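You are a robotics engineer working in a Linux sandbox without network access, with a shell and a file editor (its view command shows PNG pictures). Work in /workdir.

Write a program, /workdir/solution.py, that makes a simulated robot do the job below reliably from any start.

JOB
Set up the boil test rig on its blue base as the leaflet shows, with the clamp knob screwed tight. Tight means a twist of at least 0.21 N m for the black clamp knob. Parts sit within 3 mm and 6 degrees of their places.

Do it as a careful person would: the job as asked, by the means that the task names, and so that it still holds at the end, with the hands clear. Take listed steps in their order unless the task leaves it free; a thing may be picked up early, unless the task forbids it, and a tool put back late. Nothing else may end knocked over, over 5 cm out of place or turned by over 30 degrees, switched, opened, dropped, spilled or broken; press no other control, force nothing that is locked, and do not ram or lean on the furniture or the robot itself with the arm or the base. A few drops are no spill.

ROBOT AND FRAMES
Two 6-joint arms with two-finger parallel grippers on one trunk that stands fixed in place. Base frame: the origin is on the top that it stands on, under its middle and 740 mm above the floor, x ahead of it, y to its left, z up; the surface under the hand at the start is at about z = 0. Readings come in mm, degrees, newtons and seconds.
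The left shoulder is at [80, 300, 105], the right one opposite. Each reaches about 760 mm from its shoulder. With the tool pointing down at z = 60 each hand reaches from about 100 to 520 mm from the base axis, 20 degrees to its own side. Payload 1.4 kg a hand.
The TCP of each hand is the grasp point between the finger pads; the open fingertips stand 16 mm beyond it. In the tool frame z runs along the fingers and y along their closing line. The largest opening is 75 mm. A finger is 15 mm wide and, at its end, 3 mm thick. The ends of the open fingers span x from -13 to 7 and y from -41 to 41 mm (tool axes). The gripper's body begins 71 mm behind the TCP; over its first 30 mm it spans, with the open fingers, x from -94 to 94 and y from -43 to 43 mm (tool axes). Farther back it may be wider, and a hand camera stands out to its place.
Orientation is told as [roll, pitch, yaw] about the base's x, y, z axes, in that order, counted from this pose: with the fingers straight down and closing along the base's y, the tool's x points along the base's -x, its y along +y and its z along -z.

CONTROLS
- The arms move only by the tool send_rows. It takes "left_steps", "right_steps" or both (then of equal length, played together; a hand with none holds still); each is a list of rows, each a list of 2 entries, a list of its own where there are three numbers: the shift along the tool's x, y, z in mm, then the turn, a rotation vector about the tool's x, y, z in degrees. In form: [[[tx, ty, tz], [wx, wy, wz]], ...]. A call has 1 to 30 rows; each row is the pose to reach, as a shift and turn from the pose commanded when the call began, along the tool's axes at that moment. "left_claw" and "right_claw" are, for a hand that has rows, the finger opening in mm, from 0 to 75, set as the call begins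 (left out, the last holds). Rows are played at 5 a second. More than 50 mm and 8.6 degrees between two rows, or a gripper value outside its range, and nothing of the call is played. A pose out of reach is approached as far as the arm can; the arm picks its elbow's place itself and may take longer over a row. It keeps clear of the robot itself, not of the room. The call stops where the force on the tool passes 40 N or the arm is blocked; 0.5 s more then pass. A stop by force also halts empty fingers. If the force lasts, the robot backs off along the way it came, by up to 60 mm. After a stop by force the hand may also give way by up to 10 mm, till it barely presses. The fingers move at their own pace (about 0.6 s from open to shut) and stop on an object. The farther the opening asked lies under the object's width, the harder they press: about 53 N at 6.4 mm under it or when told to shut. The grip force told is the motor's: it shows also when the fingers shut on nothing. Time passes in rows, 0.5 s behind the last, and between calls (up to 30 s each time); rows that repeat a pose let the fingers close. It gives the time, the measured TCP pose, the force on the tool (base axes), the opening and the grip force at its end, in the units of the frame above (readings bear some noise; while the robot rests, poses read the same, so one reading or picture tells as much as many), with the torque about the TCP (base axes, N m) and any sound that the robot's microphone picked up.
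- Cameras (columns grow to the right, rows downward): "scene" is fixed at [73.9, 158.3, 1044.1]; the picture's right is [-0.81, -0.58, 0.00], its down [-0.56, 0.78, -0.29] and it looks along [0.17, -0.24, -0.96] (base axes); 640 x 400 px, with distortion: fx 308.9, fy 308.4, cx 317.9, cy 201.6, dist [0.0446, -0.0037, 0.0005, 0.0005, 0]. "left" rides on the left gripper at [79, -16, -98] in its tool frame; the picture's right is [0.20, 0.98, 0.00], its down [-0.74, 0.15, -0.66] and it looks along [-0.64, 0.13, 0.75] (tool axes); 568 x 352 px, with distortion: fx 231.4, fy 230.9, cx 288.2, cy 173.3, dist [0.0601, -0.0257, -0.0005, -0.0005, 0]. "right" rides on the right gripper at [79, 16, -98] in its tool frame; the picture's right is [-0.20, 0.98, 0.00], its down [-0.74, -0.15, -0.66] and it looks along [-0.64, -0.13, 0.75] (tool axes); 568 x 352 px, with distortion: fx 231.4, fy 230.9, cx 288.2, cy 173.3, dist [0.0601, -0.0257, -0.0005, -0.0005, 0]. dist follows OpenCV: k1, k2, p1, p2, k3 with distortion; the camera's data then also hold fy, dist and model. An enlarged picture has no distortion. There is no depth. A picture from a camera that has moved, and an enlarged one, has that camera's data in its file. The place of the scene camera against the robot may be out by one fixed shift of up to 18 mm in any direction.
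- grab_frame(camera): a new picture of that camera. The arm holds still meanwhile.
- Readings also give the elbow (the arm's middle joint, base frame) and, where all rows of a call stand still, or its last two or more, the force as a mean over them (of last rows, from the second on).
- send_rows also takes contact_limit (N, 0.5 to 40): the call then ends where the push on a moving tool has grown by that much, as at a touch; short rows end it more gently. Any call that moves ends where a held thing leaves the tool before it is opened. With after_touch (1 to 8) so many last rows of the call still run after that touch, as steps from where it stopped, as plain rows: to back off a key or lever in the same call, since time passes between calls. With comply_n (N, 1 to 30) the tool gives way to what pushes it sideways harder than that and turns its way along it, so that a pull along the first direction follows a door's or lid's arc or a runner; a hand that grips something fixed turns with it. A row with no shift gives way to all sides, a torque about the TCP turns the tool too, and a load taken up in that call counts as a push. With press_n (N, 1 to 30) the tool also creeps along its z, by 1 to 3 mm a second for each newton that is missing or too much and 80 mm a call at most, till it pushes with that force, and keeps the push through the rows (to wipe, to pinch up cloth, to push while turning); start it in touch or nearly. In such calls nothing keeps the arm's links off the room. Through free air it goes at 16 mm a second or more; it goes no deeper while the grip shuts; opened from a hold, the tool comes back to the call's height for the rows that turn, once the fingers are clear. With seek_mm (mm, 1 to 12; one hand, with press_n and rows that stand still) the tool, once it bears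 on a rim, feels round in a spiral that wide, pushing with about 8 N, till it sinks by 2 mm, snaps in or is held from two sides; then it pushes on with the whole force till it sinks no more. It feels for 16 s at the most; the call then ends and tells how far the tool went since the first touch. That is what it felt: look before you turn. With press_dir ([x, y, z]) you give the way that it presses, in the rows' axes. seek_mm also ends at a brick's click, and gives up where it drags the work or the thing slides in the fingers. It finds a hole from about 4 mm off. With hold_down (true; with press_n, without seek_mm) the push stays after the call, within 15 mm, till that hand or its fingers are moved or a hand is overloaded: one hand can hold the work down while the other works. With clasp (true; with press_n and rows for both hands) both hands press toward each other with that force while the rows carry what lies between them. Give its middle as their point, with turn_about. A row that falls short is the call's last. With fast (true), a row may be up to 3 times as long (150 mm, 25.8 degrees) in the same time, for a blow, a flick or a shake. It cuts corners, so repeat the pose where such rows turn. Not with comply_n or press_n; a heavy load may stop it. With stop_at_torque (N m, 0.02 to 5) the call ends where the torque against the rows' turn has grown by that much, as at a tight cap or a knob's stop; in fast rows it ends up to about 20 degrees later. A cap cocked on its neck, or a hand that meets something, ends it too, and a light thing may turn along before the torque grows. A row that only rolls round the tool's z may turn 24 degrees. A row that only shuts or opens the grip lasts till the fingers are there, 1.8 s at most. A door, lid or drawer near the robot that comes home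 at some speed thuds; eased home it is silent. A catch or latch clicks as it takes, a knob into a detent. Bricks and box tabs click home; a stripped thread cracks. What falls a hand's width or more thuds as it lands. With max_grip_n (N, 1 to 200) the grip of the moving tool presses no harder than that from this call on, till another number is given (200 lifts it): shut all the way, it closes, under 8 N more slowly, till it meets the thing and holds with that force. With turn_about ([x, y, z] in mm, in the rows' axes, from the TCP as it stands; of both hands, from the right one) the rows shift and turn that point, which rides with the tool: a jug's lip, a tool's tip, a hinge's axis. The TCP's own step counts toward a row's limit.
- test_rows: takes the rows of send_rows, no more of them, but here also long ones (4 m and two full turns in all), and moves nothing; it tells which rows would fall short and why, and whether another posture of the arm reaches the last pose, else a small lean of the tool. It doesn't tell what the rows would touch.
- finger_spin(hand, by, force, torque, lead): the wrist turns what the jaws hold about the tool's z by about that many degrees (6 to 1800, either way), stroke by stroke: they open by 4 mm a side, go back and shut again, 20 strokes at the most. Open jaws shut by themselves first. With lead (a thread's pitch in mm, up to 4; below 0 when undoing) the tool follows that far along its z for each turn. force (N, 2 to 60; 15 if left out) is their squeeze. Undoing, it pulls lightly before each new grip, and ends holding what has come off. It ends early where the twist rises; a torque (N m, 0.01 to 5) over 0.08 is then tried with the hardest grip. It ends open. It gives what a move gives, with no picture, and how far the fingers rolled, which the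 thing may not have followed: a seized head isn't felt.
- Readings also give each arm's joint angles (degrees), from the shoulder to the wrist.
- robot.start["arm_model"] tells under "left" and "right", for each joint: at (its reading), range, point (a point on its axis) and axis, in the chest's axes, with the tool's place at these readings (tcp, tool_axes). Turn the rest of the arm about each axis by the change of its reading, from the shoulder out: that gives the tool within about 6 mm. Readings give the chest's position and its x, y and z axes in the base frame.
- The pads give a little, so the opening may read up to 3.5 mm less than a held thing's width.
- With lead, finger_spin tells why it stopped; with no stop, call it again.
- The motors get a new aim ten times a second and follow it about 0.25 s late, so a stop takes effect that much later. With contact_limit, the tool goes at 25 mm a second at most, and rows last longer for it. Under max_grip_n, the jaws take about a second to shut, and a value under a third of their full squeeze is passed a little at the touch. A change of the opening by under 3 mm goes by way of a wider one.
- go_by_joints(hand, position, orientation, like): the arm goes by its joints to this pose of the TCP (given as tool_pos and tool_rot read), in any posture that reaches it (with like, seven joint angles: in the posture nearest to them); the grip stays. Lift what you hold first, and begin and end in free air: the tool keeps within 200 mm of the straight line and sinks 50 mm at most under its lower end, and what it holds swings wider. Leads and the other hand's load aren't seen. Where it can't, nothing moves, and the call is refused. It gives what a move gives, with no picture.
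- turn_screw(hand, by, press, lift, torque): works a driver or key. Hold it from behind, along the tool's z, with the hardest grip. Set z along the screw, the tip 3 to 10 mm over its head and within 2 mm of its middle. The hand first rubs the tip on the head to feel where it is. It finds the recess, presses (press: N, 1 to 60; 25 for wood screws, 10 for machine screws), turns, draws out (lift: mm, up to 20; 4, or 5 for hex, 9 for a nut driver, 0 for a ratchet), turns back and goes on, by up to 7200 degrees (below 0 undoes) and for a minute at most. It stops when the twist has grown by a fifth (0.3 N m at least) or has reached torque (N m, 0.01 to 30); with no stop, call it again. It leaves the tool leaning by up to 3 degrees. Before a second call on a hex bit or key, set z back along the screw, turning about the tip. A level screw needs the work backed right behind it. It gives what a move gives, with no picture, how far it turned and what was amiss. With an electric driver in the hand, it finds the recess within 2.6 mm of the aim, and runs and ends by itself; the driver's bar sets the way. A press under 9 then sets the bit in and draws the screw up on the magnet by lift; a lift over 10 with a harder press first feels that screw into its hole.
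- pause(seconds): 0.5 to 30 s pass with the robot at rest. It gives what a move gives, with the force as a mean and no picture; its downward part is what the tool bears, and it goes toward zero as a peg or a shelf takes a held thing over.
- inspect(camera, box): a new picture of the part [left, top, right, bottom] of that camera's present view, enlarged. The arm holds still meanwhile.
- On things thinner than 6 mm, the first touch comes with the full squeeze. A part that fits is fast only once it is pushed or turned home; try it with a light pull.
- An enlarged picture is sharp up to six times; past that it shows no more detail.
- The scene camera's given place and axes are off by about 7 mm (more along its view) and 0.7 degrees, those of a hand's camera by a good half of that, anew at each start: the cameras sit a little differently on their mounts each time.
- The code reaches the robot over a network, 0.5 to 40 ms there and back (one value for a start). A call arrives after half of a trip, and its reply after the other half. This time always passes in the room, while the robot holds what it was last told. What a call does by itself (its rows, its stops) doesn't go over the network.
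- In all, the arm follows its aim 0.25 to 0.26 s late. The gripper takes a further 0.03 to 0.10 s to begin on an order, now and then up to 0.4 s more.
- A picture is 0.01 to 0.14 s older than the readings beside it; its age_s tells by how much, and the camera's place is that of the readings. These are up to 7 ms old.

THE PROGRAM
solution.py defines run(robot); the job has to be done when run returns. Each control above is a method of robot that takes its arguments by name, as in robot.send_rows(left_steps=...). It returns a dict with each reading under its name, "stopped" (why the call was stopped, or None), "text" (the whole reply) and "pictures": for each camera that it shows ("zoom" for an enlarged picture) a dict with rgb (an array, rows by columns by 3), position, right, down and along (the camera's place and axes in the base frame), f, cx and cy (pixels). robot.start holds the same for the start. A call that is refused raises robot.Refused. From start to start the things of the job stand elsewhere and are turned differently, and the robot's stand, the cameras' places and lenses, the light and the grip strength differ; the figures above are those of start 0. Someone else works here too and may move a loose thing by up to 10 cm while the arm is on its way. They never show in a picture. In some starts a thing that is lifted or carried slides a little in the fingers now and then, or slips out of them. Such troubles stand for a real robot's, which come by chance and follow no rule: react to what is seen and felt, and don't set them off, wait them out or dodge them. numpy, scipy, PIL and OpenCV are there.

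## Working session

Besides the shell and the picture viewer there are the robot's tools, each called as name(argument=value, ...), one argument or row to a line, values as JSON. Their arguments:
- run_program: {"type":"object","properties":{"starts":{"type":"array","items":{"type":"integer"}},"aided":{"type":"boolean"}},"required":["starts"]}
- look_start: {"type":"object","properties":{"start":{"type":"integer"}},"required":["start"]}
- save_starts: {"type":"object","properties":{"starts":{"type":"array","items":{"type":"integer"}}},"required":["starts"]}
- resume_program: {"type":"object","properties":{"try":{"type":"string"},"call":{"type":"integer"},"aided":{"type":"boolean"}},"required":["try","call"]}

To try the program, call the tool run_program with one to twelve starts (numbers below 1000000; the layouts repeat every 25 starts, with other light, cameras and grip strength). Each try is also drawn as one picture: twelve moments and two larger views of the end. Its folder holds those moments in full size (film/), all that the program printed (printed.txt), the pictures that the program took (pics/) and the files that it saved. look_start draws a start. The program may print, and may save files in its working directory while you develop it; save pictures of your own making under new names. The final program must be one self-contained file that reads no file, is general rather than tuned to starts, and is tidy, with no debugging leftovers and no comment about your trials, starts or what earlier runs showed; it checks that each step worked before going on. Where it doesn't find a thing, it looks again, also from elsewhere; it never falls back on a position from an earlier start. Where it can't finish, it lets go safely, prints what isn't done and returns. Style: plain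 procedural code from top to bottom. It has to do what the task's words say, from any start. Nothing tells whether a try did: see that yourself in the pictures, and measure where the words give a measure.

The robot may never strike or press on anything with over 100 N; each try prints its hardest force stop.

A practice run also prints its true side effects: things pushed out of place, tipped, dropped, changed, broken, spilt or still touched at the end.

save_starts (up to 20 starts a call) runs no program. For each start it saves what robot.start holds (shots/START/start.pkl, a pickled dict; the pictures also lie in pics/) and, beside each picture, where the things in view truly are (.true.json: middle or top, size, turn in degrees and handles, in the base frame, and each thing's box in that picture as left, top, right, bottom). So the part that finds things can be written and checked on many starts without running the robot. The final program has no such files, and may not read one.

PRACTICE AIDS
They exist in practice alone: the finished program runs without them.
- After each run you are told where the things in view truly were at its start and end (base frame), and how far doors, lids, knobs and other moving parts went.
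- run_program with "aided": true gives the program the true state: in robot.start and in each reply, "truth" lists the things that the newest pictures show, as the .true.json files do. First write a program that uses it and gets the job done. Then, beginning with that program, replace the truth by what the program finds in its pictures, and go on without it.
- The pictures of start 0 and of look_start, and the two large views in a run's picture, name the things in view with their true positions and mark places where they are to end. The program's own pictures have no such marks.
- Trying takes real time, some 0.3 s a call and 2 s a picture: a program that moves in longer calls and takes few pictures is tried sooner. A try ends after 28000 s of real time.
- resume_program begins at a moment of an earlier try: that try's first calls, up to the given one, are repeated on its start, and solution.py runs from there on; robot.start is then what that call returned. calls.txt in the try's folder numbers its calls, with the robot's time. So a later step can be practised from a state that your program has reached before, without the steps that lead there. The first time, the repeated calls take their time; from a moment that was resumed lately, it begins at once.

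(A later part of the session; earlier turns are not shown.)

```bash
cd /workdir; sed -n 1,330p src/j_hand.py
```

```text
# ---------------------------------------------------------------- watching closely
# A track is what is known of one shape's pose: the pose and the information on it, kept up from picture to picture.

def new_track(shape, T, point, mm, degrees):
    """A track that is loose by so much along and about the axes of T's frame, at this point of that frame."""
    R, lever = T[:3, :3], point - apply(T, shape["middle"])
    rows = np.block([[R, np.radians(np.cross(R.T, lever)).T], [0 * R, R]])
    return Record(shape=shape, pose=T, known=rows.T @ held_by(mm, degrees) @ rows, share=0.0, in_view=0.0)


def refit(track, sights, mm, count=400, tries=1):
    """Bring the track up to these sights, seeking its edges within about so many millimetres, from so many first guesses."""
    pic, C, _ = sights[0]
    middle = track.shape["middle"]
    per_mm = pic["f"] / norm(apply(track.pose, middle) - C[:3, 3])
    reach = np.geomspace(max(mm * per_mm, 3), max(0.5 * per_mm, 2), 4)

    def merit(fit):
        gone = nudge_of(inverse(track.pose) @ fit.pose, middle)
        return fit.share - 0.004 * gone @ track.known @ gone

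    starts = SCATTER[:tries] @ np.linalg.cholesky(np.linalg.inv(track.known)).T
    fit = max((fit_pose(track.shape, track.pose, sights, track.known, reach, count, start) for start in starts), key=merit)
    track.share, track.in_view = fit.share, fit.in_view
    if fit.share > SEEN:
        track.pose = fit.pose
        track.known = np.linalg.inv(np.linalg.inv(track.known + fit.told) + np.linalg.inv(held_by(0.4, 0.25)))
    return fit.share > SEEN


def missing(track):
    return track.share < SEEN and track.in_view > 0.3


SEEN = 0.42
SCATTER = np.vstack([np.zeros(6), np.kron(np.random.default_rng(0).normal(size=(30, 6)), [[1.2], [-1.2]])])


def box_around(kind, T, margin):
    skin = apply(T, kind.skin)
    return corners_around((skin.min(0) + skin.max(0)) / 2, np.ptp(skin, axis=0) / 2 + margin)


def hold_track(arm, looseness=1.0):
    return new_track(arm.load.kind.shape, arm.hold, PINCH, looseness * np.array([1.5, 0.8, 1.5]), looseness * np.array([1.5, 4, 2]))


def watch_hold(job, arm, track, pics):
    """See how the hand holds its load; if that matches worse than before, it may have slid, and is sought more widely."""
    back = inverse(tool_pose(job, arm))
    sights = [(pic, back @ C, [(shape, back @ T) for shape, T in blockers]) for pic, C, blockers in sights_of(job, pics, arm.load)]
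    usual, before = track.share or 0.68, arm.hold
    refit(track, sights, 3, tries=3 if track.share else 9)
    for looseness, poor in ((3, usual - 0.08), (8, SEEN + 0.06)):
        if track.share < poor:
            wide = hold_track(arm, looseness)
            refit(wide, sights, 4, tries=33)
            track = wide if wide.share > max(track.share + 0.06, SEEN) else track
    keep('hold', n=pics[-1]['n'], ns=[p['n'] for p in pics], kind=arm.load.kind.name, before=before, pose=track.pose, share=track.share, in_view=track.in_view, tool=tool_pose(job, arm))
    if missing(track) and arm.load.kind is SCREEN:
        lose_load(job, arm)
    arm.hold = track.pose
    return track


# ---------------------------------------------------------------- watching the rig
# A camera tells little along its line of sight, so the free hand watches from the side. While the hands work at the
# rig, each arm's frame is trimmed till the rig lies in its pictures where it is held to be.

SWAYING = (POT_RING, POT, LID, BUNG, PROBE_ARM, KNOB, THERMOMETER)
RIG_CORNERS = corners_around((0, 0, 95), (67, 100, 95))


def move_rig(job, shift):
    for thing in (job.base, *job.mounted):
        thing.pose = shift @ thing.pose


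def trim(job, arm, pics, things):
    """Set the arm's frame, and with it these pictures of its camera, right by the base and the things on it.

    Where that matches badly, the base may have been pushed over the board.
    """
    back, sights = inverse(job.base.pose), sights_of(job, pics, job.base, *things)
    shape = mesh(*[placed(back @ thing.pose, solid) for thing in (job.base, *things) for solid in thing.kind.solids])
    track = arm.rig or new_track(shape, job.base.pose, tool_pose(job, arm)[:3, 3], 2.0, (0.35, 0.35, 0.6))
    track.shape, track.pose = shape, job.base.pose
    refit(track, sights, 2.5 if arm.rig else 5, 1200)
    if track.share < 0.56 and track.in_view > 0.15:
        pushed = new_track(shape, job.base.pose, apply(job.base.pose, (*POST, 0)), (8, 8, 0.3), (0.1, 0.1, 7))
        if refit(pushed, sights, 6, 300, 41) and refit(pushed, sights, 2.5, 1200) and pushed.share > track.share + 0.08:
            print("   base pushed", np.round(nudge_of(back @ pushed.pose, np.zeros(3)), 1))
            return move_rig(job, pushed.pose @ back)
    arm.rig, shift = track, job.base.pose @ inverse(track.pose)
    arm.foot = shift @ arm.foot
    for pic in pics:
        pic["pose"] = shift @ pic["pose"]
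    keep('trim', n=pics[0]['n'], hand=arm.hand, share=arm.rig.share, in_view=arm.rig.in_view, off=nudge_of(FOOT[arm.hand] @ inverse(arm.foot), apply(job.base.pose, (0, 0, 80))))


def end_trims(job):
    """Undo the trims. The base is loose, so half of what they agree on is taken for a move of its own."""
    middle = apply(job.base.pose, BASE.middle)
    seen = np.mean([nudge_of(FOOT[arm.hand] @ inverse(arm.foot), middle) for arm in job.arms.values()], 0)
    move_rig(job, nudge(seen * (0.5, 0.5, 0, 0, 0, 0.5), middle))
    for arm in job.arms.values():
        arm.foot, arm.rig = FOOT[arm.hand], None


def review(job, pics, things):
    """See anew how these mounted things sit, each starting from where the thing that bears it now is."""
    before = {thing: thing.pose for thing in (job.base, *job.mounted)}
    for thing, step in zip(job.mounted, LEAFLET_STEPS):
        bearer = receiver(job, step)
        if thing in things:
            thing.pose = bearer.pose @ between(step.seat, inverse(before[bearer]) @ thing.pose, 0.7)
            track = new_track(thing.kind.shape, thing.pose, thing.pose[:3, 3], (0.6, 0.6, 1.5 if step.kind is KNOB else 0.5), (1.2, 1.2, 2))
            if refit(track, sights_of(job, pics, thing), 2.5, 300) and track.in_view > 0.15:
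                thing.pose = track.pose
            keep('review', n=pics[0]['n'], kind=thing.kind.name, pose=thing.pose, share=track.share, in_view=track.in_view, off=nudge_of(inverse(job.base.pose @ step.place) @ thing.pose, thing.kind.middle))


def watch_rig(job, viewers, points, anew):
    """Close pictures of the points from these hands, in trimmed frames; anew, the things that can sway are reviewed too."""
    close, swaying = [], [thing for thing in job.mounted if thing.kind in SWAYING]
    for arm in viewers:
        for holder in filter(lambda holder: holder.load, job.arms.values()):
            holder.load.pose = tool_pose(job, holder) @ holder.hold
        pics = [look(job, arm, points), look(job, arm, apply(job.base.pose, RIG_CORNERS))]
        if anew and swaying and arm is not viewers[-1]:
            trim(job, arm, pics, [thing for thing in job.mounted if thing not in swaying])
            review(job, pics, swaying)
        trim(job, arm, pics, job.mounted)
        close.append(pics[0])
    return [{**pic, "grippers": grippers_of(job)} for pic in close]


def post_witness(job, arm, points, tools):
    """Bring the other hand to where it sees the points from the side, clear of this arm at those tool poses.

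    Gives the arms to look with, this one last.
    """
    middle = points.mean(0)
    own = unit(apply(tools[0], arm.given_mount[:3, 3]) - middle)

    def liking(_, q, eyes):
        ways = eyes - middle
        across = np.linalg.norm(np.cross(unit(ways), own), axis=1)
        return 5 * np.minimum(across, 0.9) - np.abs(elevation(ways) - 30) / 20 - np.abs(np.linalg.norm(ways, axis=1) - 250) / 100

    keep_off = [b for T in tools for b in arm_blocks(arm, solve_joints(arm.foot, T), opening_of(job, arm) + RELEASE_GAP)]
    try:
        return [take_view(job, best_views(job, [other_arm(job, arm)], points, liking, keep_off=keep_off, margin=28), False), arm]
    except Trouble:
        go_home(job, other_arm(job, arm))
        return [arm]


# ---------------------------------------------------------------- taking and setting down

def pinch_height(job, arm):
    return apply(tool_pose(job, arm), PINCH)[2]


def lead_of(job, arm):
    """How far the aim lies below the hand; it grows as the hand presses down."""
    return np.diff(apply(chain(arm.foot, np.array([arm.aim, read_joints(job, arm)]))[-1], PINCH)[:, 2])[0]


def lift(job, arm, T):
    if not glide(job, arm, T, 14.0):
        glide(job, arm, T, 14.0)


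def take(job, thing, plan):
    """Come down on the thing, following it in the pictures, and lift it as far as planned."""
    arm, kind, up = plan.arm, thing.kind, upward(plan.tool)
    tool_on_part, planned = inverse(thing.pose) @ plan.tool, plan.tool
    go_home(job, other_arm(job, arm))
    travel(job, arm, solve_joints(arm.foot, shifted(planned, BENCH_RISES[0] * up)), plan.width + TAKE_GAP)
    tilt = 1.0 if abs(wrap(angle_between(thing.pose[:3, 2], Z), 90)) < 3 and len(leanings(job, thing.pose[:3, 3], kind.radius)) == 1 else 5.0
    track = new_track(kind.shape, thing.pose, apply(thing.pose, kind.middle), (4, 4, 2), (tilt, tilt, 6))
    try:
        for rise in (28, 17, 11):
            pic = look(job, arm, box_around(kind, thing.pose, 12))
            refit(track, sights_of(job, [pic], thing), 3, tries=17 if rise > 20 else 3)
            keep('take', n=pic['n'], kind=kind.name, rise=rise, before=thing.pose, pose=track.pose, share=track.share, in_view=track.in_view)
            if missing(track):
                forget(job, thing, apply(thing.pose, kind.middle), "is not where it was")
            thing.pose = track.pose
            if max(np.divide(gap(thing.pose @ tool_on_part, planned), (10, 10))) > 1:
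                raise Trouble(f"the {kind.name} lies otherwise than planned")
            glide(job, arm, shifted(thing.pose @ tool_on_part, rise * up), 10.0)
        for rise in (7.5, 4.5, 2, 0):
            glide(job, arm, shifted(thing.pose @ tool_on_part, rise * up))
        if max(np.divide(gap(tool_pose(job, arm), thing.pose @ tool_on_part), (4, 3))) > 1:
            raise Trouble(f"the fingers could not get round the {kind.name}")
        set_claw(job, arm, 0)
        keep('grip', kind=kind.name, width=plan.width, opening=opening_of(job, arm), off=nudge_of(inverse(thing.pose @ tool_on_part) @ tool_pose(job, arm), PINCH), state=state(job))
        if not -4.5 < opening_of(job, arm) - plan.width < 2.5:
            set_claw(job, arm, plan.width + TAKE_GAP)
            raise Trouble(f"the fingers missed the {kind.name}")
        arm.load, arm.hold, arm.held_width, thing.held = thing, inverse(tool_pose(job, arm)) @ thing.pose, opening_of(job, arm), True
        arm.hold[1, 3] -= (arm.hold @ np.append(apply(tool_on_part, PINCH), 1))[1]
        arm.grip_width = plan.width
    finally:
        if not (arm.load and plan.in_place):
            lift(job, arm, shifted(planned, BENCH_RISES[0] * up))
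    check_hold(job, arm)


def lower(job, arm, T, rises, steer_down_to, push=5.0):
    """Step down through the rises over the tool pose T till something holds the hand up; tells the rise left."""
    start, goal, arm.slack = lead_of(job, arm), apply(T, PINCH)[2], arm.aim - read_joints(job, arm)
    for before, rise in zip([pinch_height(job, arm) - goal, *rises], rises):
        height = pinch_height(job, arm)
        if rise >= steer_down_to:
            done = glide(job, arm, shifted(T, rise * Z), 6.0)
        else:
            done = trace(job, arm, shifted(T, np.linspace(before * Z, rise * Z, 2 + int(abs(before - rise) / 6))))
        keep('lower', rise=rise, off=apply(tool_pose(job, arm) @ arm.hold, arm.load.kind.foot) - apply(T @ arm.hold, arm.load.kind.foot), rot=rotvec_of(tool_pose(job, arm)[:3, :3] @ T[:3, :3].T), lead=lead_of(job, arm) - start, force=job.reading[arm.hand + "_wrist_force"], stopped=job.reading["stopped"])
        check_hold(job, arm)
        start += np.clip(lead_of(job, arm) - start, 0, 0.1 * abs(height - pinch_height(job, arm)))
        if not done or lead_of(job, arm) - start > push:
            break
    return pinch_height(job, arm) - goal


def let_go(job, arm):
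    """Take the push off, and open the fingers just enough."""
    relax(job, arm)
    thing = arm.load
    thing.pose, thing.held, arm.load = tool_pose(job, arm) @ arm.hold, False, None
    set_claw(job, arm, arm.grip_width + RELEASE_GAP)


def set_down(job, arm, tool):
    """Put what the hand holds on the bench, with the tool at about that pose."""
    hover = shifted(tool, BENCH_RISES[0] * Z)
    travel(job, arm, solve_joints(arm.foot, hover))
    try:
        lower(job, arm, tool, (20, 9, 5, 2, -1, -3, -5), 2, 3.0)
        let_go(job, arm)
        set_claw(job, arm, arm.grip_width + TAKE_GAP)
    finally:
        lift(job, arm, hover)


# ---------------------------------------------------------------- seating a part

def as_seated(job, step, T):
    """Of the poses that are just like T for the step's part, the one that is turned most like its seat."""
    poses = T @ step.kind.same
    return poses[(poses[:, :3, :3] * seat_of(job, step)[:3, :3]).sum((1, 2)).argmax()]


def at_seat(job, step, T):
    """Is the step's part, at this pose, on its way in?"""
    off = inverse(seat_of(job, step)) @ as_seated(job, step, T)
    return norm(off[:2, 3]) < 7 and -5 < off[2, 3] < step.entry + 6 and angle_between(off[:3, 2], Z) < 12


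def misfit(job, step, T):
    """How badly the step's part sits at this pose; up to 1 is good, and 1.35 about the most that will do."""
    seat = receiver(job, step).pose @ step.seat
    point = 90 * X if step.kind in (POT_RING, PROBE_ARM) else step.kind.middle
    height, tilt = apply(inverse(seat), T[:3, 3])[2], angle_between(T[:3, 2], seat[:3, 2])
    aside = norm((apply(T, point) - apply(place_of(job, step), point))[:2])
    return max((height if step.kind is KNOB else abs(height)) / 2.2, tilt / 4.5, aside / 2.2)


def put_in(job, arm, step, viewers, drop):
    """Line up what the hand holds by the pictures and lower it; where it is held up, look again and try once more."""
    planned, track = seat_of(job, step) @ inverse(arm.hold), hold_track(arm)
    height = pinch_height(job, arm) - apply(planned, PINCH)[2]
    halts = step.entry + np.array([15, 8, 5.5]) if height > step.entry + 10 else [min(height + 3, step.entry + 5.5)] * 2
    for attempt in range(4):
        for number, rise in enumerate(halts):
            now = tool_pose(job, arm) @ arm.hold
            points = np.vstack([box_around(step.kind, now, 8), box_around(step.kind, shifted(now, -min(rise + 8, 30) * Z), 14)])
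            pics = watch_rig(job, viewers, points, number == 0)
            track = watch_hold(job, arm, track, pics)
            review(job, pics, [receiver(job, step)])
            goal = seat_of(job, step) @ inverse(arm.hold)
            if max(np.divide(gap(goal, planned), (12, 8))) > 1:
                raise Trouble(f"the {step.kind.name} has slid in the fingers")
            glide(job, arm, shifted(goal, rise * Z), 6.0)
            check_hold(job, arm)
        rises = [rise for rise in step.entry + np.r_[3, 0.5, -2, -4.5, -8:-200:-9] if drop + 1.5 < rise < halts[-1]]
        left = lower(job, arm, goal, rises + [drop] + [-1.5, -2.5, -3.5] * int(drop == 0), step.entry - 3, 5.0 + attempt)
        if left < drop + 2.5 or (attempt and left < step.entry - 12):
            return left
        print(f"   held up at {left:.1f}/{drop:.0f}")
        relax(job, arm)
        halts = [min(left + 7, step.entry + 5.5)] * 2
        glide(job, arm, shifted(goal, halts[0] * Z), 6.0)
    raise Trouble(f"the {step.kind.name} stopped {left:.0f} mm short of its seat")


def check_seat(job, step, thing, viewers):
    """Look whether the thing, now free, sits where it should; only then does it count as mounted."""
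    guesses, thing.pose = (seat_of(job, step), thing.pose), seat_of(job, step)
    pics = watch_rig(job, viewers, box_around(step.kind, thing.pose, 22), True)
    tracks = [new_track(step.kind.shape, T, T[:3, 3], mm, 2.5) for T, mm in zip(guesses, (1.2, (2.5, 2.5, 4)))]
    for track, tries in zip(tracks, (5, 13)):
        refit(track, sights_of(job, pics, thing), 2.5, tries=tries)
    track = tracks[int(tracks[1].share > tracks[0].share + 0.05)]
    keep('seated', n=pics[0]['n'], ns=[p['n'] for p in pics], kind=thing.kind.name, pose=track.pose, share=track.share, shares=[t.share for t in tracks], in_view=track.in_view, off=nudge_of(inverse(job.base.pose @ step.place) @ track.pose, step.kind.middle))
    print(f"   seen {track.share:.2f} {track.in_view:.2f} misfit {misfit(job, step, track.pose):.1f}", np.round(nudge_of(inverse(job.base.pose @ step.place) @ track.pose, step.kind.middle), 1)[:5 if len(step.kind.same) >= ROUND else 6])
    if track.in_view > 0.15:
        if track.share < SEEN:
            forget(job, thing, thing.pose[:3, 3] * (1, 1, 0), "is not in its seat")
        thing.pose = track.pose
        if misfit(job, step, thing.pose) > job.leeway:
            job.leeway = min(job.leeway + 0.2, 1.6)
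            raise Trouble(f"the {step.kind.name} sits askew")
    thing.seated = True
    job.mounted.append(thing)


def seat(job, arm, step, tool, drop):
    """Put what the hand holds into its seat, with the tool ending at about that pose, and see that it sits."""
    thing, place = arm.load, seat_of(job, step)
    arm.hold = inverse(tool) @ as_seated(job, step, tool @ arm.hold)
    top = step.entry + 26
    if at_seat(job, step, tool_pose(job, arm) @ arm.hold):
        top = min(top, pinch_height(job, arm) - apply(tool, PINCH)[2] + BENCH_RISES[0])
    else:
```

```bash
cd /workdir; sed -n 330,600p src/j_hand.py; cat exp/log.py exp/wrap.py
```

```text
    else:
        go_home(job, other_arm(job, arm))
        travel(job, arm, solve_joints(arm.foot, shifted(tool, top * Z)))
    skin = job.dice.permutation(step.kind.skin)[:12]
    points = np.vstack([apply(shifted(place, (min(top, step.entry) + 8) * Z), skin * (1, 1, 0.3) + 0.7 * step.kind.foot),
                        apply(place, skin[:6] * (1, 1, 0) + (2 * step.kind.middle[2] - step.kind.foot[2] + 4) * Z)])
    viewers = post_witness(job, arm, points, shifted(tool, np.linspace(top * Z, drop * Z, 4)))
    try:
        try:
            check_hold(job, arm)
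            left = put_in(job, arm, step, viewers, drop)
            print(f"   left {left:.1f}/{drop:.0f} {len(viewers)}", end="")
            let_go(job, arm)
        except Trouble as trouble:
            if arm.load:
                raise
            print(trouble)
            thing.pose, thing.held = tool_pose(job, arm) @ arm.hold, False
            job.things.append(thing)
            set_claw(job, arm, arm.grip_width + RELEASE_GAP)
        lift(job, arm, shifted(tool_pose(job, arm), min(22, apply(tool, PINCH)[2] + top - pinch_height(job, arm)) * Z))
        check_seat(job, step, thing, viewers)
    finally:
        if not arm.load or top > step.entry + 10:
            lift(job, arm, shifted(tool, top * Z))
        end_trims(job)


def only_hold(arm):
    return Record(tools=inverse(arm.hold)[None], widths=np.array([arm.grip_width]), costs=np.zeros(1))


def put_aside(job, arm):
    """Set what the hand holds on the bench: at one of the rated stops or, failing these, just as it hangs."""
    thing = arm.load
    tool = best_stop(job, arm, thing, only_hold(arm))[2]
    if tool is None:
        turns = np.array([tool_axes(yaw, 20) for yaw in range(0, 360, 45)]) @ arm.hold[:3, :3]
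        job.stops = [(0.0, T) for T in free_places(job, thing, turns)]
        tool = best_stop(job, arm, thing, only_hold(arm))[2]
    if tool is None:
        raise Trouble(f"there is no place to set the {thing.kind.name} down")
    job.stops = []
    set_down(job, arm, tool)


def deliver(job, arm, step):
    """Take what the hand holds to its seat or, if this hold won't do for that, to a stop on the bench."""
    thing = arm.load
    check_hold(job, arm)
    track = watch_hold(job, arm, hold_track(arm), [look(job, arm, box_around(thing.kind, tool_pose(job, arm) @ arm.hold, 14))])
    now = tool_pose(job, arm) @ arm.hold
    if at_seat(job, step, now):
        return seat(job, arm, step, seat_of(job, step) @ inverse(as_seated(job, step, now)) @ tool_pose(job, arm), 0)
    ways = ways_to_seat(job, arm, thing, only_hold(arm), step)
    if ways.costs[0] < (np.inf if job.direct else REGRIP_COST) and not missing(track):
        return seat(job, arm, step, ways.tools[0], ways.left[0])
    if thing.kind is SCREEN:
        raise Trouble("the draft screen cannot reach its slot in this hold")
    job.stops = job.stops or rate_stops(job, thing, {a: ways_to_seat(job, a, thing, holds_of(a, thing.kind), step).costs for a in job.arms.values()})
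    put_aside(job, arm)


# ---------------------------------------------------------------- screwing the knob tight
# The arm cannot point straight down that high, so the hand swings round the stud, stroke by stroke.

KNOB_DOWN = 183.5
FIRM_TWIST = 0.36
USUAL_DRAG = 0.08


def plan_strokes(job, knob):
    """The arm, the tool's pose at the start of a stroke, the width of the knob there, and the stroke's angle."""
    best = Record(cost=np.inf)
    for arm in job.arms.values():
        holds = holds_of(arm, KNOB)
        for stroke in (120, 105, 90, 75, 60, 45):
            ways = ways_at(job, arm, knob, holds, knob.pose, np.array([25.0, 0, -8]), drop=-8, stroke=stroke)
            costs = ways.costs + holds.costs + 400 / stroke
            if costs.min() < best.cost:
                best = Record(arm=arm, tool=ways.tools[costs.argmin()], width=holds.widths[costs.argmin()], stroke=stroke, cost=costs.min())
    if best.cost == np.inf:
        raise Trouble("there is no way to turn the knob")
    return best


def twist_felt(job, arm, axis):
    lever = (tool_pose(job, arm)[:3, 3] - axis) / 1000
    return job.reading[arm.hand + "_torque"][2] + np.cross(lever, job.reading[arm.hand + "_wrist_force"])[2]


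def yielding(job, arm):
    """A level shift that takes off the hand's sideways push on what it grips; the base would slide under little."""
    force = np.multiply(job.reading[arm.hand + "_wrist_force"], (1, 1, 0))
    return 0.45 * unit(force) * np.clip(norm(force) - 1.0, 0, 8)


def turn_once(job, plan, axis, drags, twists, leap):
    """One clockwise stroke in leaps, and in small steps once the knob resists; gives the angle and whether it is firm.

    drags keeps what was felt at each angle before, which is the arm's own friction; twists keeps what went beyond it.
    """
    arm, angle, start = plan.arm, 0, tool_pose(job, plan.arm)
    while angle < plan.stroke:
        goal = min(angle + 4 if twists[-1] > 0.15 else (angle // leap + 1) * leap, plan.stroke)
        poses = np.array([turned(start, -Z * a, axis) for a in [*np.linspace(angle, goal, 1 + math.ceil((goal - angle) / 6)), goal]])
        done, angle = trace(job, arm, [poses[0], *shifted(poses[1:], yielding(job, arm))]), goal
        felt, before = twist_felt(job, arm, axis), drags.setdefault(round(angle / 15), [USUAL_DRAG] * 2)
        twists.append(felt - np.median(before))
        keep('twist', angle=angle, felt=felt, net=twists[-1], force=job.reading[arm.hand + "_wrist_force"], off=apply(tool_pose(job, arm), PINCH) - axis)
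        before += [felt] if twists[-1] < 0.1 else []
        if not done or np.mean(twists[-3:]) > FIRM_TWIST or min(twists[-7:]) > 0.7 * FIRM_TWIST:
            return angle, done
    return angle, False


def watch_knob(job, viewers, knob):
    """See how high the knob stands on the stud."""
    end_trims(job)
    pics = watch_rig(job, viewers, box_around(KNOB, knob.pose, 30), False)
    track = new_track(KNOB.shape, knob.pose, knob.pose[:3, 3], (0.4, 0.4, 1.5), 1.0)
    refit(track, sights_of(job, pics, knob), 2, tries=3)
    height = apply(inverse(job.base.pose), track.pose[:3, 3])[2]
    knob.pose = job.base.pose @ pose((*POST, height))
    keep('knob', n=pics[0]['n'], kind='knob', pose=track.pose, share=track.share, height=height, base=job.base.pose)
    if missing(track) and height > KNOB_DOWN + 5 and job.setbacks > 1:
        job.mounted.remove(knob)
        forget(job, knob, knob.pose[:3, 3] * (1, 1, 0), "has left the stud")
    return height


def tighten(job, knob):
    """Turn the knob down its thread till it is home and resists firmly."""
    height = apply(inverse(job.base.pose), knob.pose[:3, 3])[2]
    knob.pose = job.base.pose @ pose((*POST, height))
    plan = plan_strokes(job, knob)
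    arm, tool_on_knob, drags, twists = plan.arm, inverse(knob.pose) @ plan.tool, {}, [0.0] * 7
    print(f"{job.reading['time']:.0f} s strokes of {plan.stroke} {arm.hand} cost {plan.cost:.1f}")
    go_home(job, other_arm(job, arm))
    travel(job, arm, solve_joints(arm.foot, shifted(plan.tool, 25 * Z)), plan.width + TAKE_GAP)
    swept = [turned(shifted(plan.tool, rise * Z), -Z * a, knob.pose[:3, 3]) for rise in (-8, 20) for a in np.linspace(0, plan.stroke, 5)]
    viewers = post_witness(job, arm, apply(knob.pose, corners_around((0, 0, 0), (20, 20, 10))), swept)
    try:
        glide(job, arm, shifted(plan.tool, 14 * Z))
        strayed = 0.0
        for stroke in range(round(9 * 360 / plan.stroke)):
            if stroke % 3 == 0 or strayed > 2.2 or height < KNOB_DOWN + 2.5:
                height = watch_knob(job, viewers, knob)
            start, axis = knob.pose @ tool_on_knob, knob.pose[:3, 3]
            for _ in range(2 + (stroke == 0)):
                glide(job, arm, start)
            set_claw(job, arm, 0)
            start = tool_pose(job, arm)
            if abs(opening_of(job, arm) - plan.width) > 4 or norm((apply(start, PINCH) - axis)[:2]) > 6:
                raise Trouble("the fingers missed the knob")
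            axis = axis + start[:3, 1] * (start[:3, 1] @ (apply(start, PINCH) - axis))
            angle, firm = turn_once(job, plan, axis, drags, twists, 35 if height > KNOB_DOWN + 2.5 else 15)
            strayed = norm((apply(tool_pose(job, arm), PINCH) - knob.pose[:3, 3])[:2])
            set_claw(job, arm, plan.width + TAKE_GAP)
            if firm and height < KNOB_DOWN + 1.8:
                print(f"   tight after {stroke} strokes, height {height:.1f}", np.round(twists[-7:], 2))
                return
            strayed += 9 * firm
            trace(job, arm, [turned(start, -Z * a, axis) for a in np.linspace(angle, 0, 1 + math.ceil(angle / 7.5))])
    finally:
        set_claw(job, arm, plan.width + TAKE_GAP)
        lift(job, arm, shifted(tool_pose(job, arm), 25 * Z))
        end_trims(job)
    raise Trouble("the knob did not come tight")


# ---------------------------------------------------------------- the job

def inspect_at(job, place):
    """Look closely from above at what lies at this place."""
    def liking(arm, q, eyes):
        ways = eyes - place
        return np.minimum(elevation(ways), 68) / 10 - np.abs(np.linalg.norm(ways, axis=1) - 260) / 60

    points = corners_around(place, (55, 55, 0))
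    nearest = min(loose(job), key=lambda thing: norm(apply(thing.pose, thing.kind.middle) - place), default=None)
    scan(job, take_view(job, best_views(job, list(job.arms.values()), points, liking, nearest, checks=12)))


def locate(job, kind):
    """The loose things of this kind that were seen just now; looks near, then everywhere, then from other sides."""
    if kind is SCREEN:
        return loose(job, kind) or [new_thing(job, SCREEN, job.bench @ T) for T in HOLDERS]
    for side in (0 * X, 0 * X, Y, -Y, X):
        for thing in loose(job, kind):
            job.last_place = apply(thing.pose, kind.middle)
            inspect_at(job, job.last_place)
            found = [t for t in loose(job, kind) if norm(t.pose[:3, 3] - job.last_place) < 140]
            if found:
                return found
        spots = bench_spots(job)
        if job.last_place is not None:
            spots, job.last_place = spots[np.linalg.norm(spots - job.last_place, axis=1) < 200], None
        survey(job, spots, lambda: loose(job, kind), side)
    raise Trouble(f"the {kind.name} was not found")


def fetch(job, step):
    """Take the step's part: where it sits askew in its seat, or else from the bench."""
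    plans = []
    askew = [thing for thing in loose(job, step.kind) if at_seat(job, step, thing.pose)]
    for thing in askew or locate(job, step.kind):
        try:
            plans.append((plan_take(job, thing, step, bool(askew)), thing, job.stops))
        except Trouble as trouble:
            print(trouble)
    if not plans:
        raise Trouble(f"the {step.kind.name} is out of reach")
    plan, thing, job.stops = min(plans, key=lambda entry: entry[0].cost)
    job.direct = plan.direct
    print(f"{job.reading['time']:.0f} s {step.kind.name} {plan.arm.hand[0]} {plan.cost:.1f} {'' if plan.direct else 'regrip'}", end="")
    take(job, thing, plan)


def holders(job):
    return [arm for arm in job.arms.values() if arm.load]


def mount(job, step):
    """Carry out one step of the leaflet, starting afresh from how things stand after each setback."""
    job.setbacks, job.leeway = 0, 1.0
    for _ in range(18):
        try:
            if len(job.mounted) > LEAFLET_STEPS.index(step):
                if step.kind is KNOB:
                    tighten(job, job.mounted[-1])
                return
            if holders(job):
                deliver(job, holders(job)[0], step)
            else:
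                fetch(job, step)
        except Trouble as trouble:
            job.setbacks += 1
            print("  !", trouble)
    raise Trouble(f"the {step.kind.name} could not be put in place")


def get_ready(job):
    raise_hands(job)
    first = find_base(job)
    park_arms(job)
    for arm in (first, other_arm(job, first)):
        calibrate(job, arm)
    find_leaflet(job)
    for T in HOLDERS:
        new_thing(job, SCREEN, job.bench @ T)
    wanted = [step.kind for step in LEAFLET_STEPS]
    survey(job, bench_spots(job), lambda: all(len(loose(job, kind)) >= wanted.count(kind) for kind in wanted))


def withdraw(job):
    """Set down what a hand still holds, and take both hands away from the rig."""
    for _ in range(3):
        for arm in job.arms.values():
            try:
                if arm.load:
                    put_aside(job, arm)
                go_home(job, arm)
            except Trouble as trouble:
                job.setbacks += 1
                print(trouble)

# ---- development logging (not part of the final program)
import pickle, time, traceback, os, sys
np.set_printoptions(precision=2,suppress=True,linewidth=200)
LOG=[]
def keep(tag,**kw): LOG.append(dict(tag=tag,**kw))
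def pack(pic):
    p={k:v for k,v in pic.items() if k in('f','centre','size','pose','joints')}
    p['jpg']=cv2.imencode('.jpg',pic['rgb'],[cv2.IMWRITE_JPEG_QUALITY,93,cv2.IMWRITE_JPEG_SAMPLING_FACTOR,cv2.IMWRITE_JPEG_SAMPLING_FACTOR_444])[1]; p['hand']=pic['arm'].hand
    return p
def state(job):
    return dict(time=job.reading['time'],things=[(t.kind.name,t.pose,t.held,t.seated) for t in job.things],
      arms={h:dict(error=a.error,given_mount=a.given_mount,tool=tool_pose(job,a),opening=opening_of(job,a),hold=a.hold,aim=a.aim,home=a.home,foot=a.foot,load=a.load and job.things.index(a.load)) for h,a in job.arms.items()})
def slim(r): return {k:v for k,v in r.items() if k not in('text','pictures')}
_look=look
def look(job,arm,*a,**k):
    p=_look(job,arm,*a,**k); keep('pic',by=sys._getframe(1).f_code.co_name,pic=pack(p),state=state(job),reading=slim(job.reading)); p['n']=len(LOG)-1; return p
_play=play
def play(job,arm,aims,*a,**k):
    done=_play(job,arm,aims,*a,**k); f=sys._getframe(1); by=[]
    while f and len(by)<4: by.append(f.f_code.co_name); f=f.f_back
    keep('play',by=by,hand=arm.hand,aims=aims,args=a,kw=k,reading=slim(job.reading),text=job.reading['text'],tool=tool_pose(job,arm))
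    if not done: print('  STOP',job.reading['time'],by[:3],job.reading['stopped'])
    return done
def save():
    print('cpu %.0f'%time.process_time())
    for k in range(0,len(LOG),900): pickle.dump(LOG[k:k+900],open('log_%02d.pkl'%(k//900),'wb'))
import types
class Counted:
    def __init__(s,robot): s.robot,s.calls,s.start,s.Refused=robot,0,robot.start,robot.Refused
    def __getattr__(s,name):
        def call(**k):
            s.calls+=1; r=getattr(s.robot,name)(**k)
            if name=='send_rows' and (r['stopped'] or 'short by' in r['text']) or name=='go_by_joints' or 'heard' in r['text']:
                keep('said',call=s.calls,name=name,time=r.get('time'),text=' | '.join(x for x in r['text'].split('\n') if not x.startswith(('left_','right_','chest','time','left joints','right joints'))))
            return r
        return call
_KINDS={k.name:k for k in [BASE,LEAFLET]+[st.kind for st in LEAFLET_STEPS]}
def checkpoint(job,name):
    class P(pickle.Pickler):
        def persistent_id(s,o):
            if o is job.robot: return 'robot'
            if o is job.wide_views: return 'none'
            if isinstance(o,Record) and _KINDS.get(getattr(o,'name',None)) is o: return o.name
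        def reducer_override(s,o):
            return (types.SimpleNamespace,(),o.__dict__) if isinstance(o,Record) else NotImplemented
    job.stops=[]; job.reading=slim(job.reading)
    with open(f'ck_{name}_{job.robot.calls}.pkl','wb') as f: P(f).dump(job)
def restore(robot,path):
    class U(pickle.Unpickler):
        def persistent_load(s,p): return robot if p=='robot' else [] if p=='none' else _KINDS[p]
        def find_class(s,m,n): return Record if n=='SimpleNamespace' else super().find_class(m,n)
    return U(open(path,'rb')).load()
def run(robot):
    try: run2(Counted(robot))
    except Trouble as t: print('GAVE UP',t)
    except Exception: print(''.join(traceback.format_exc().splitlines(True)[-7:]))
    finally: save()
```

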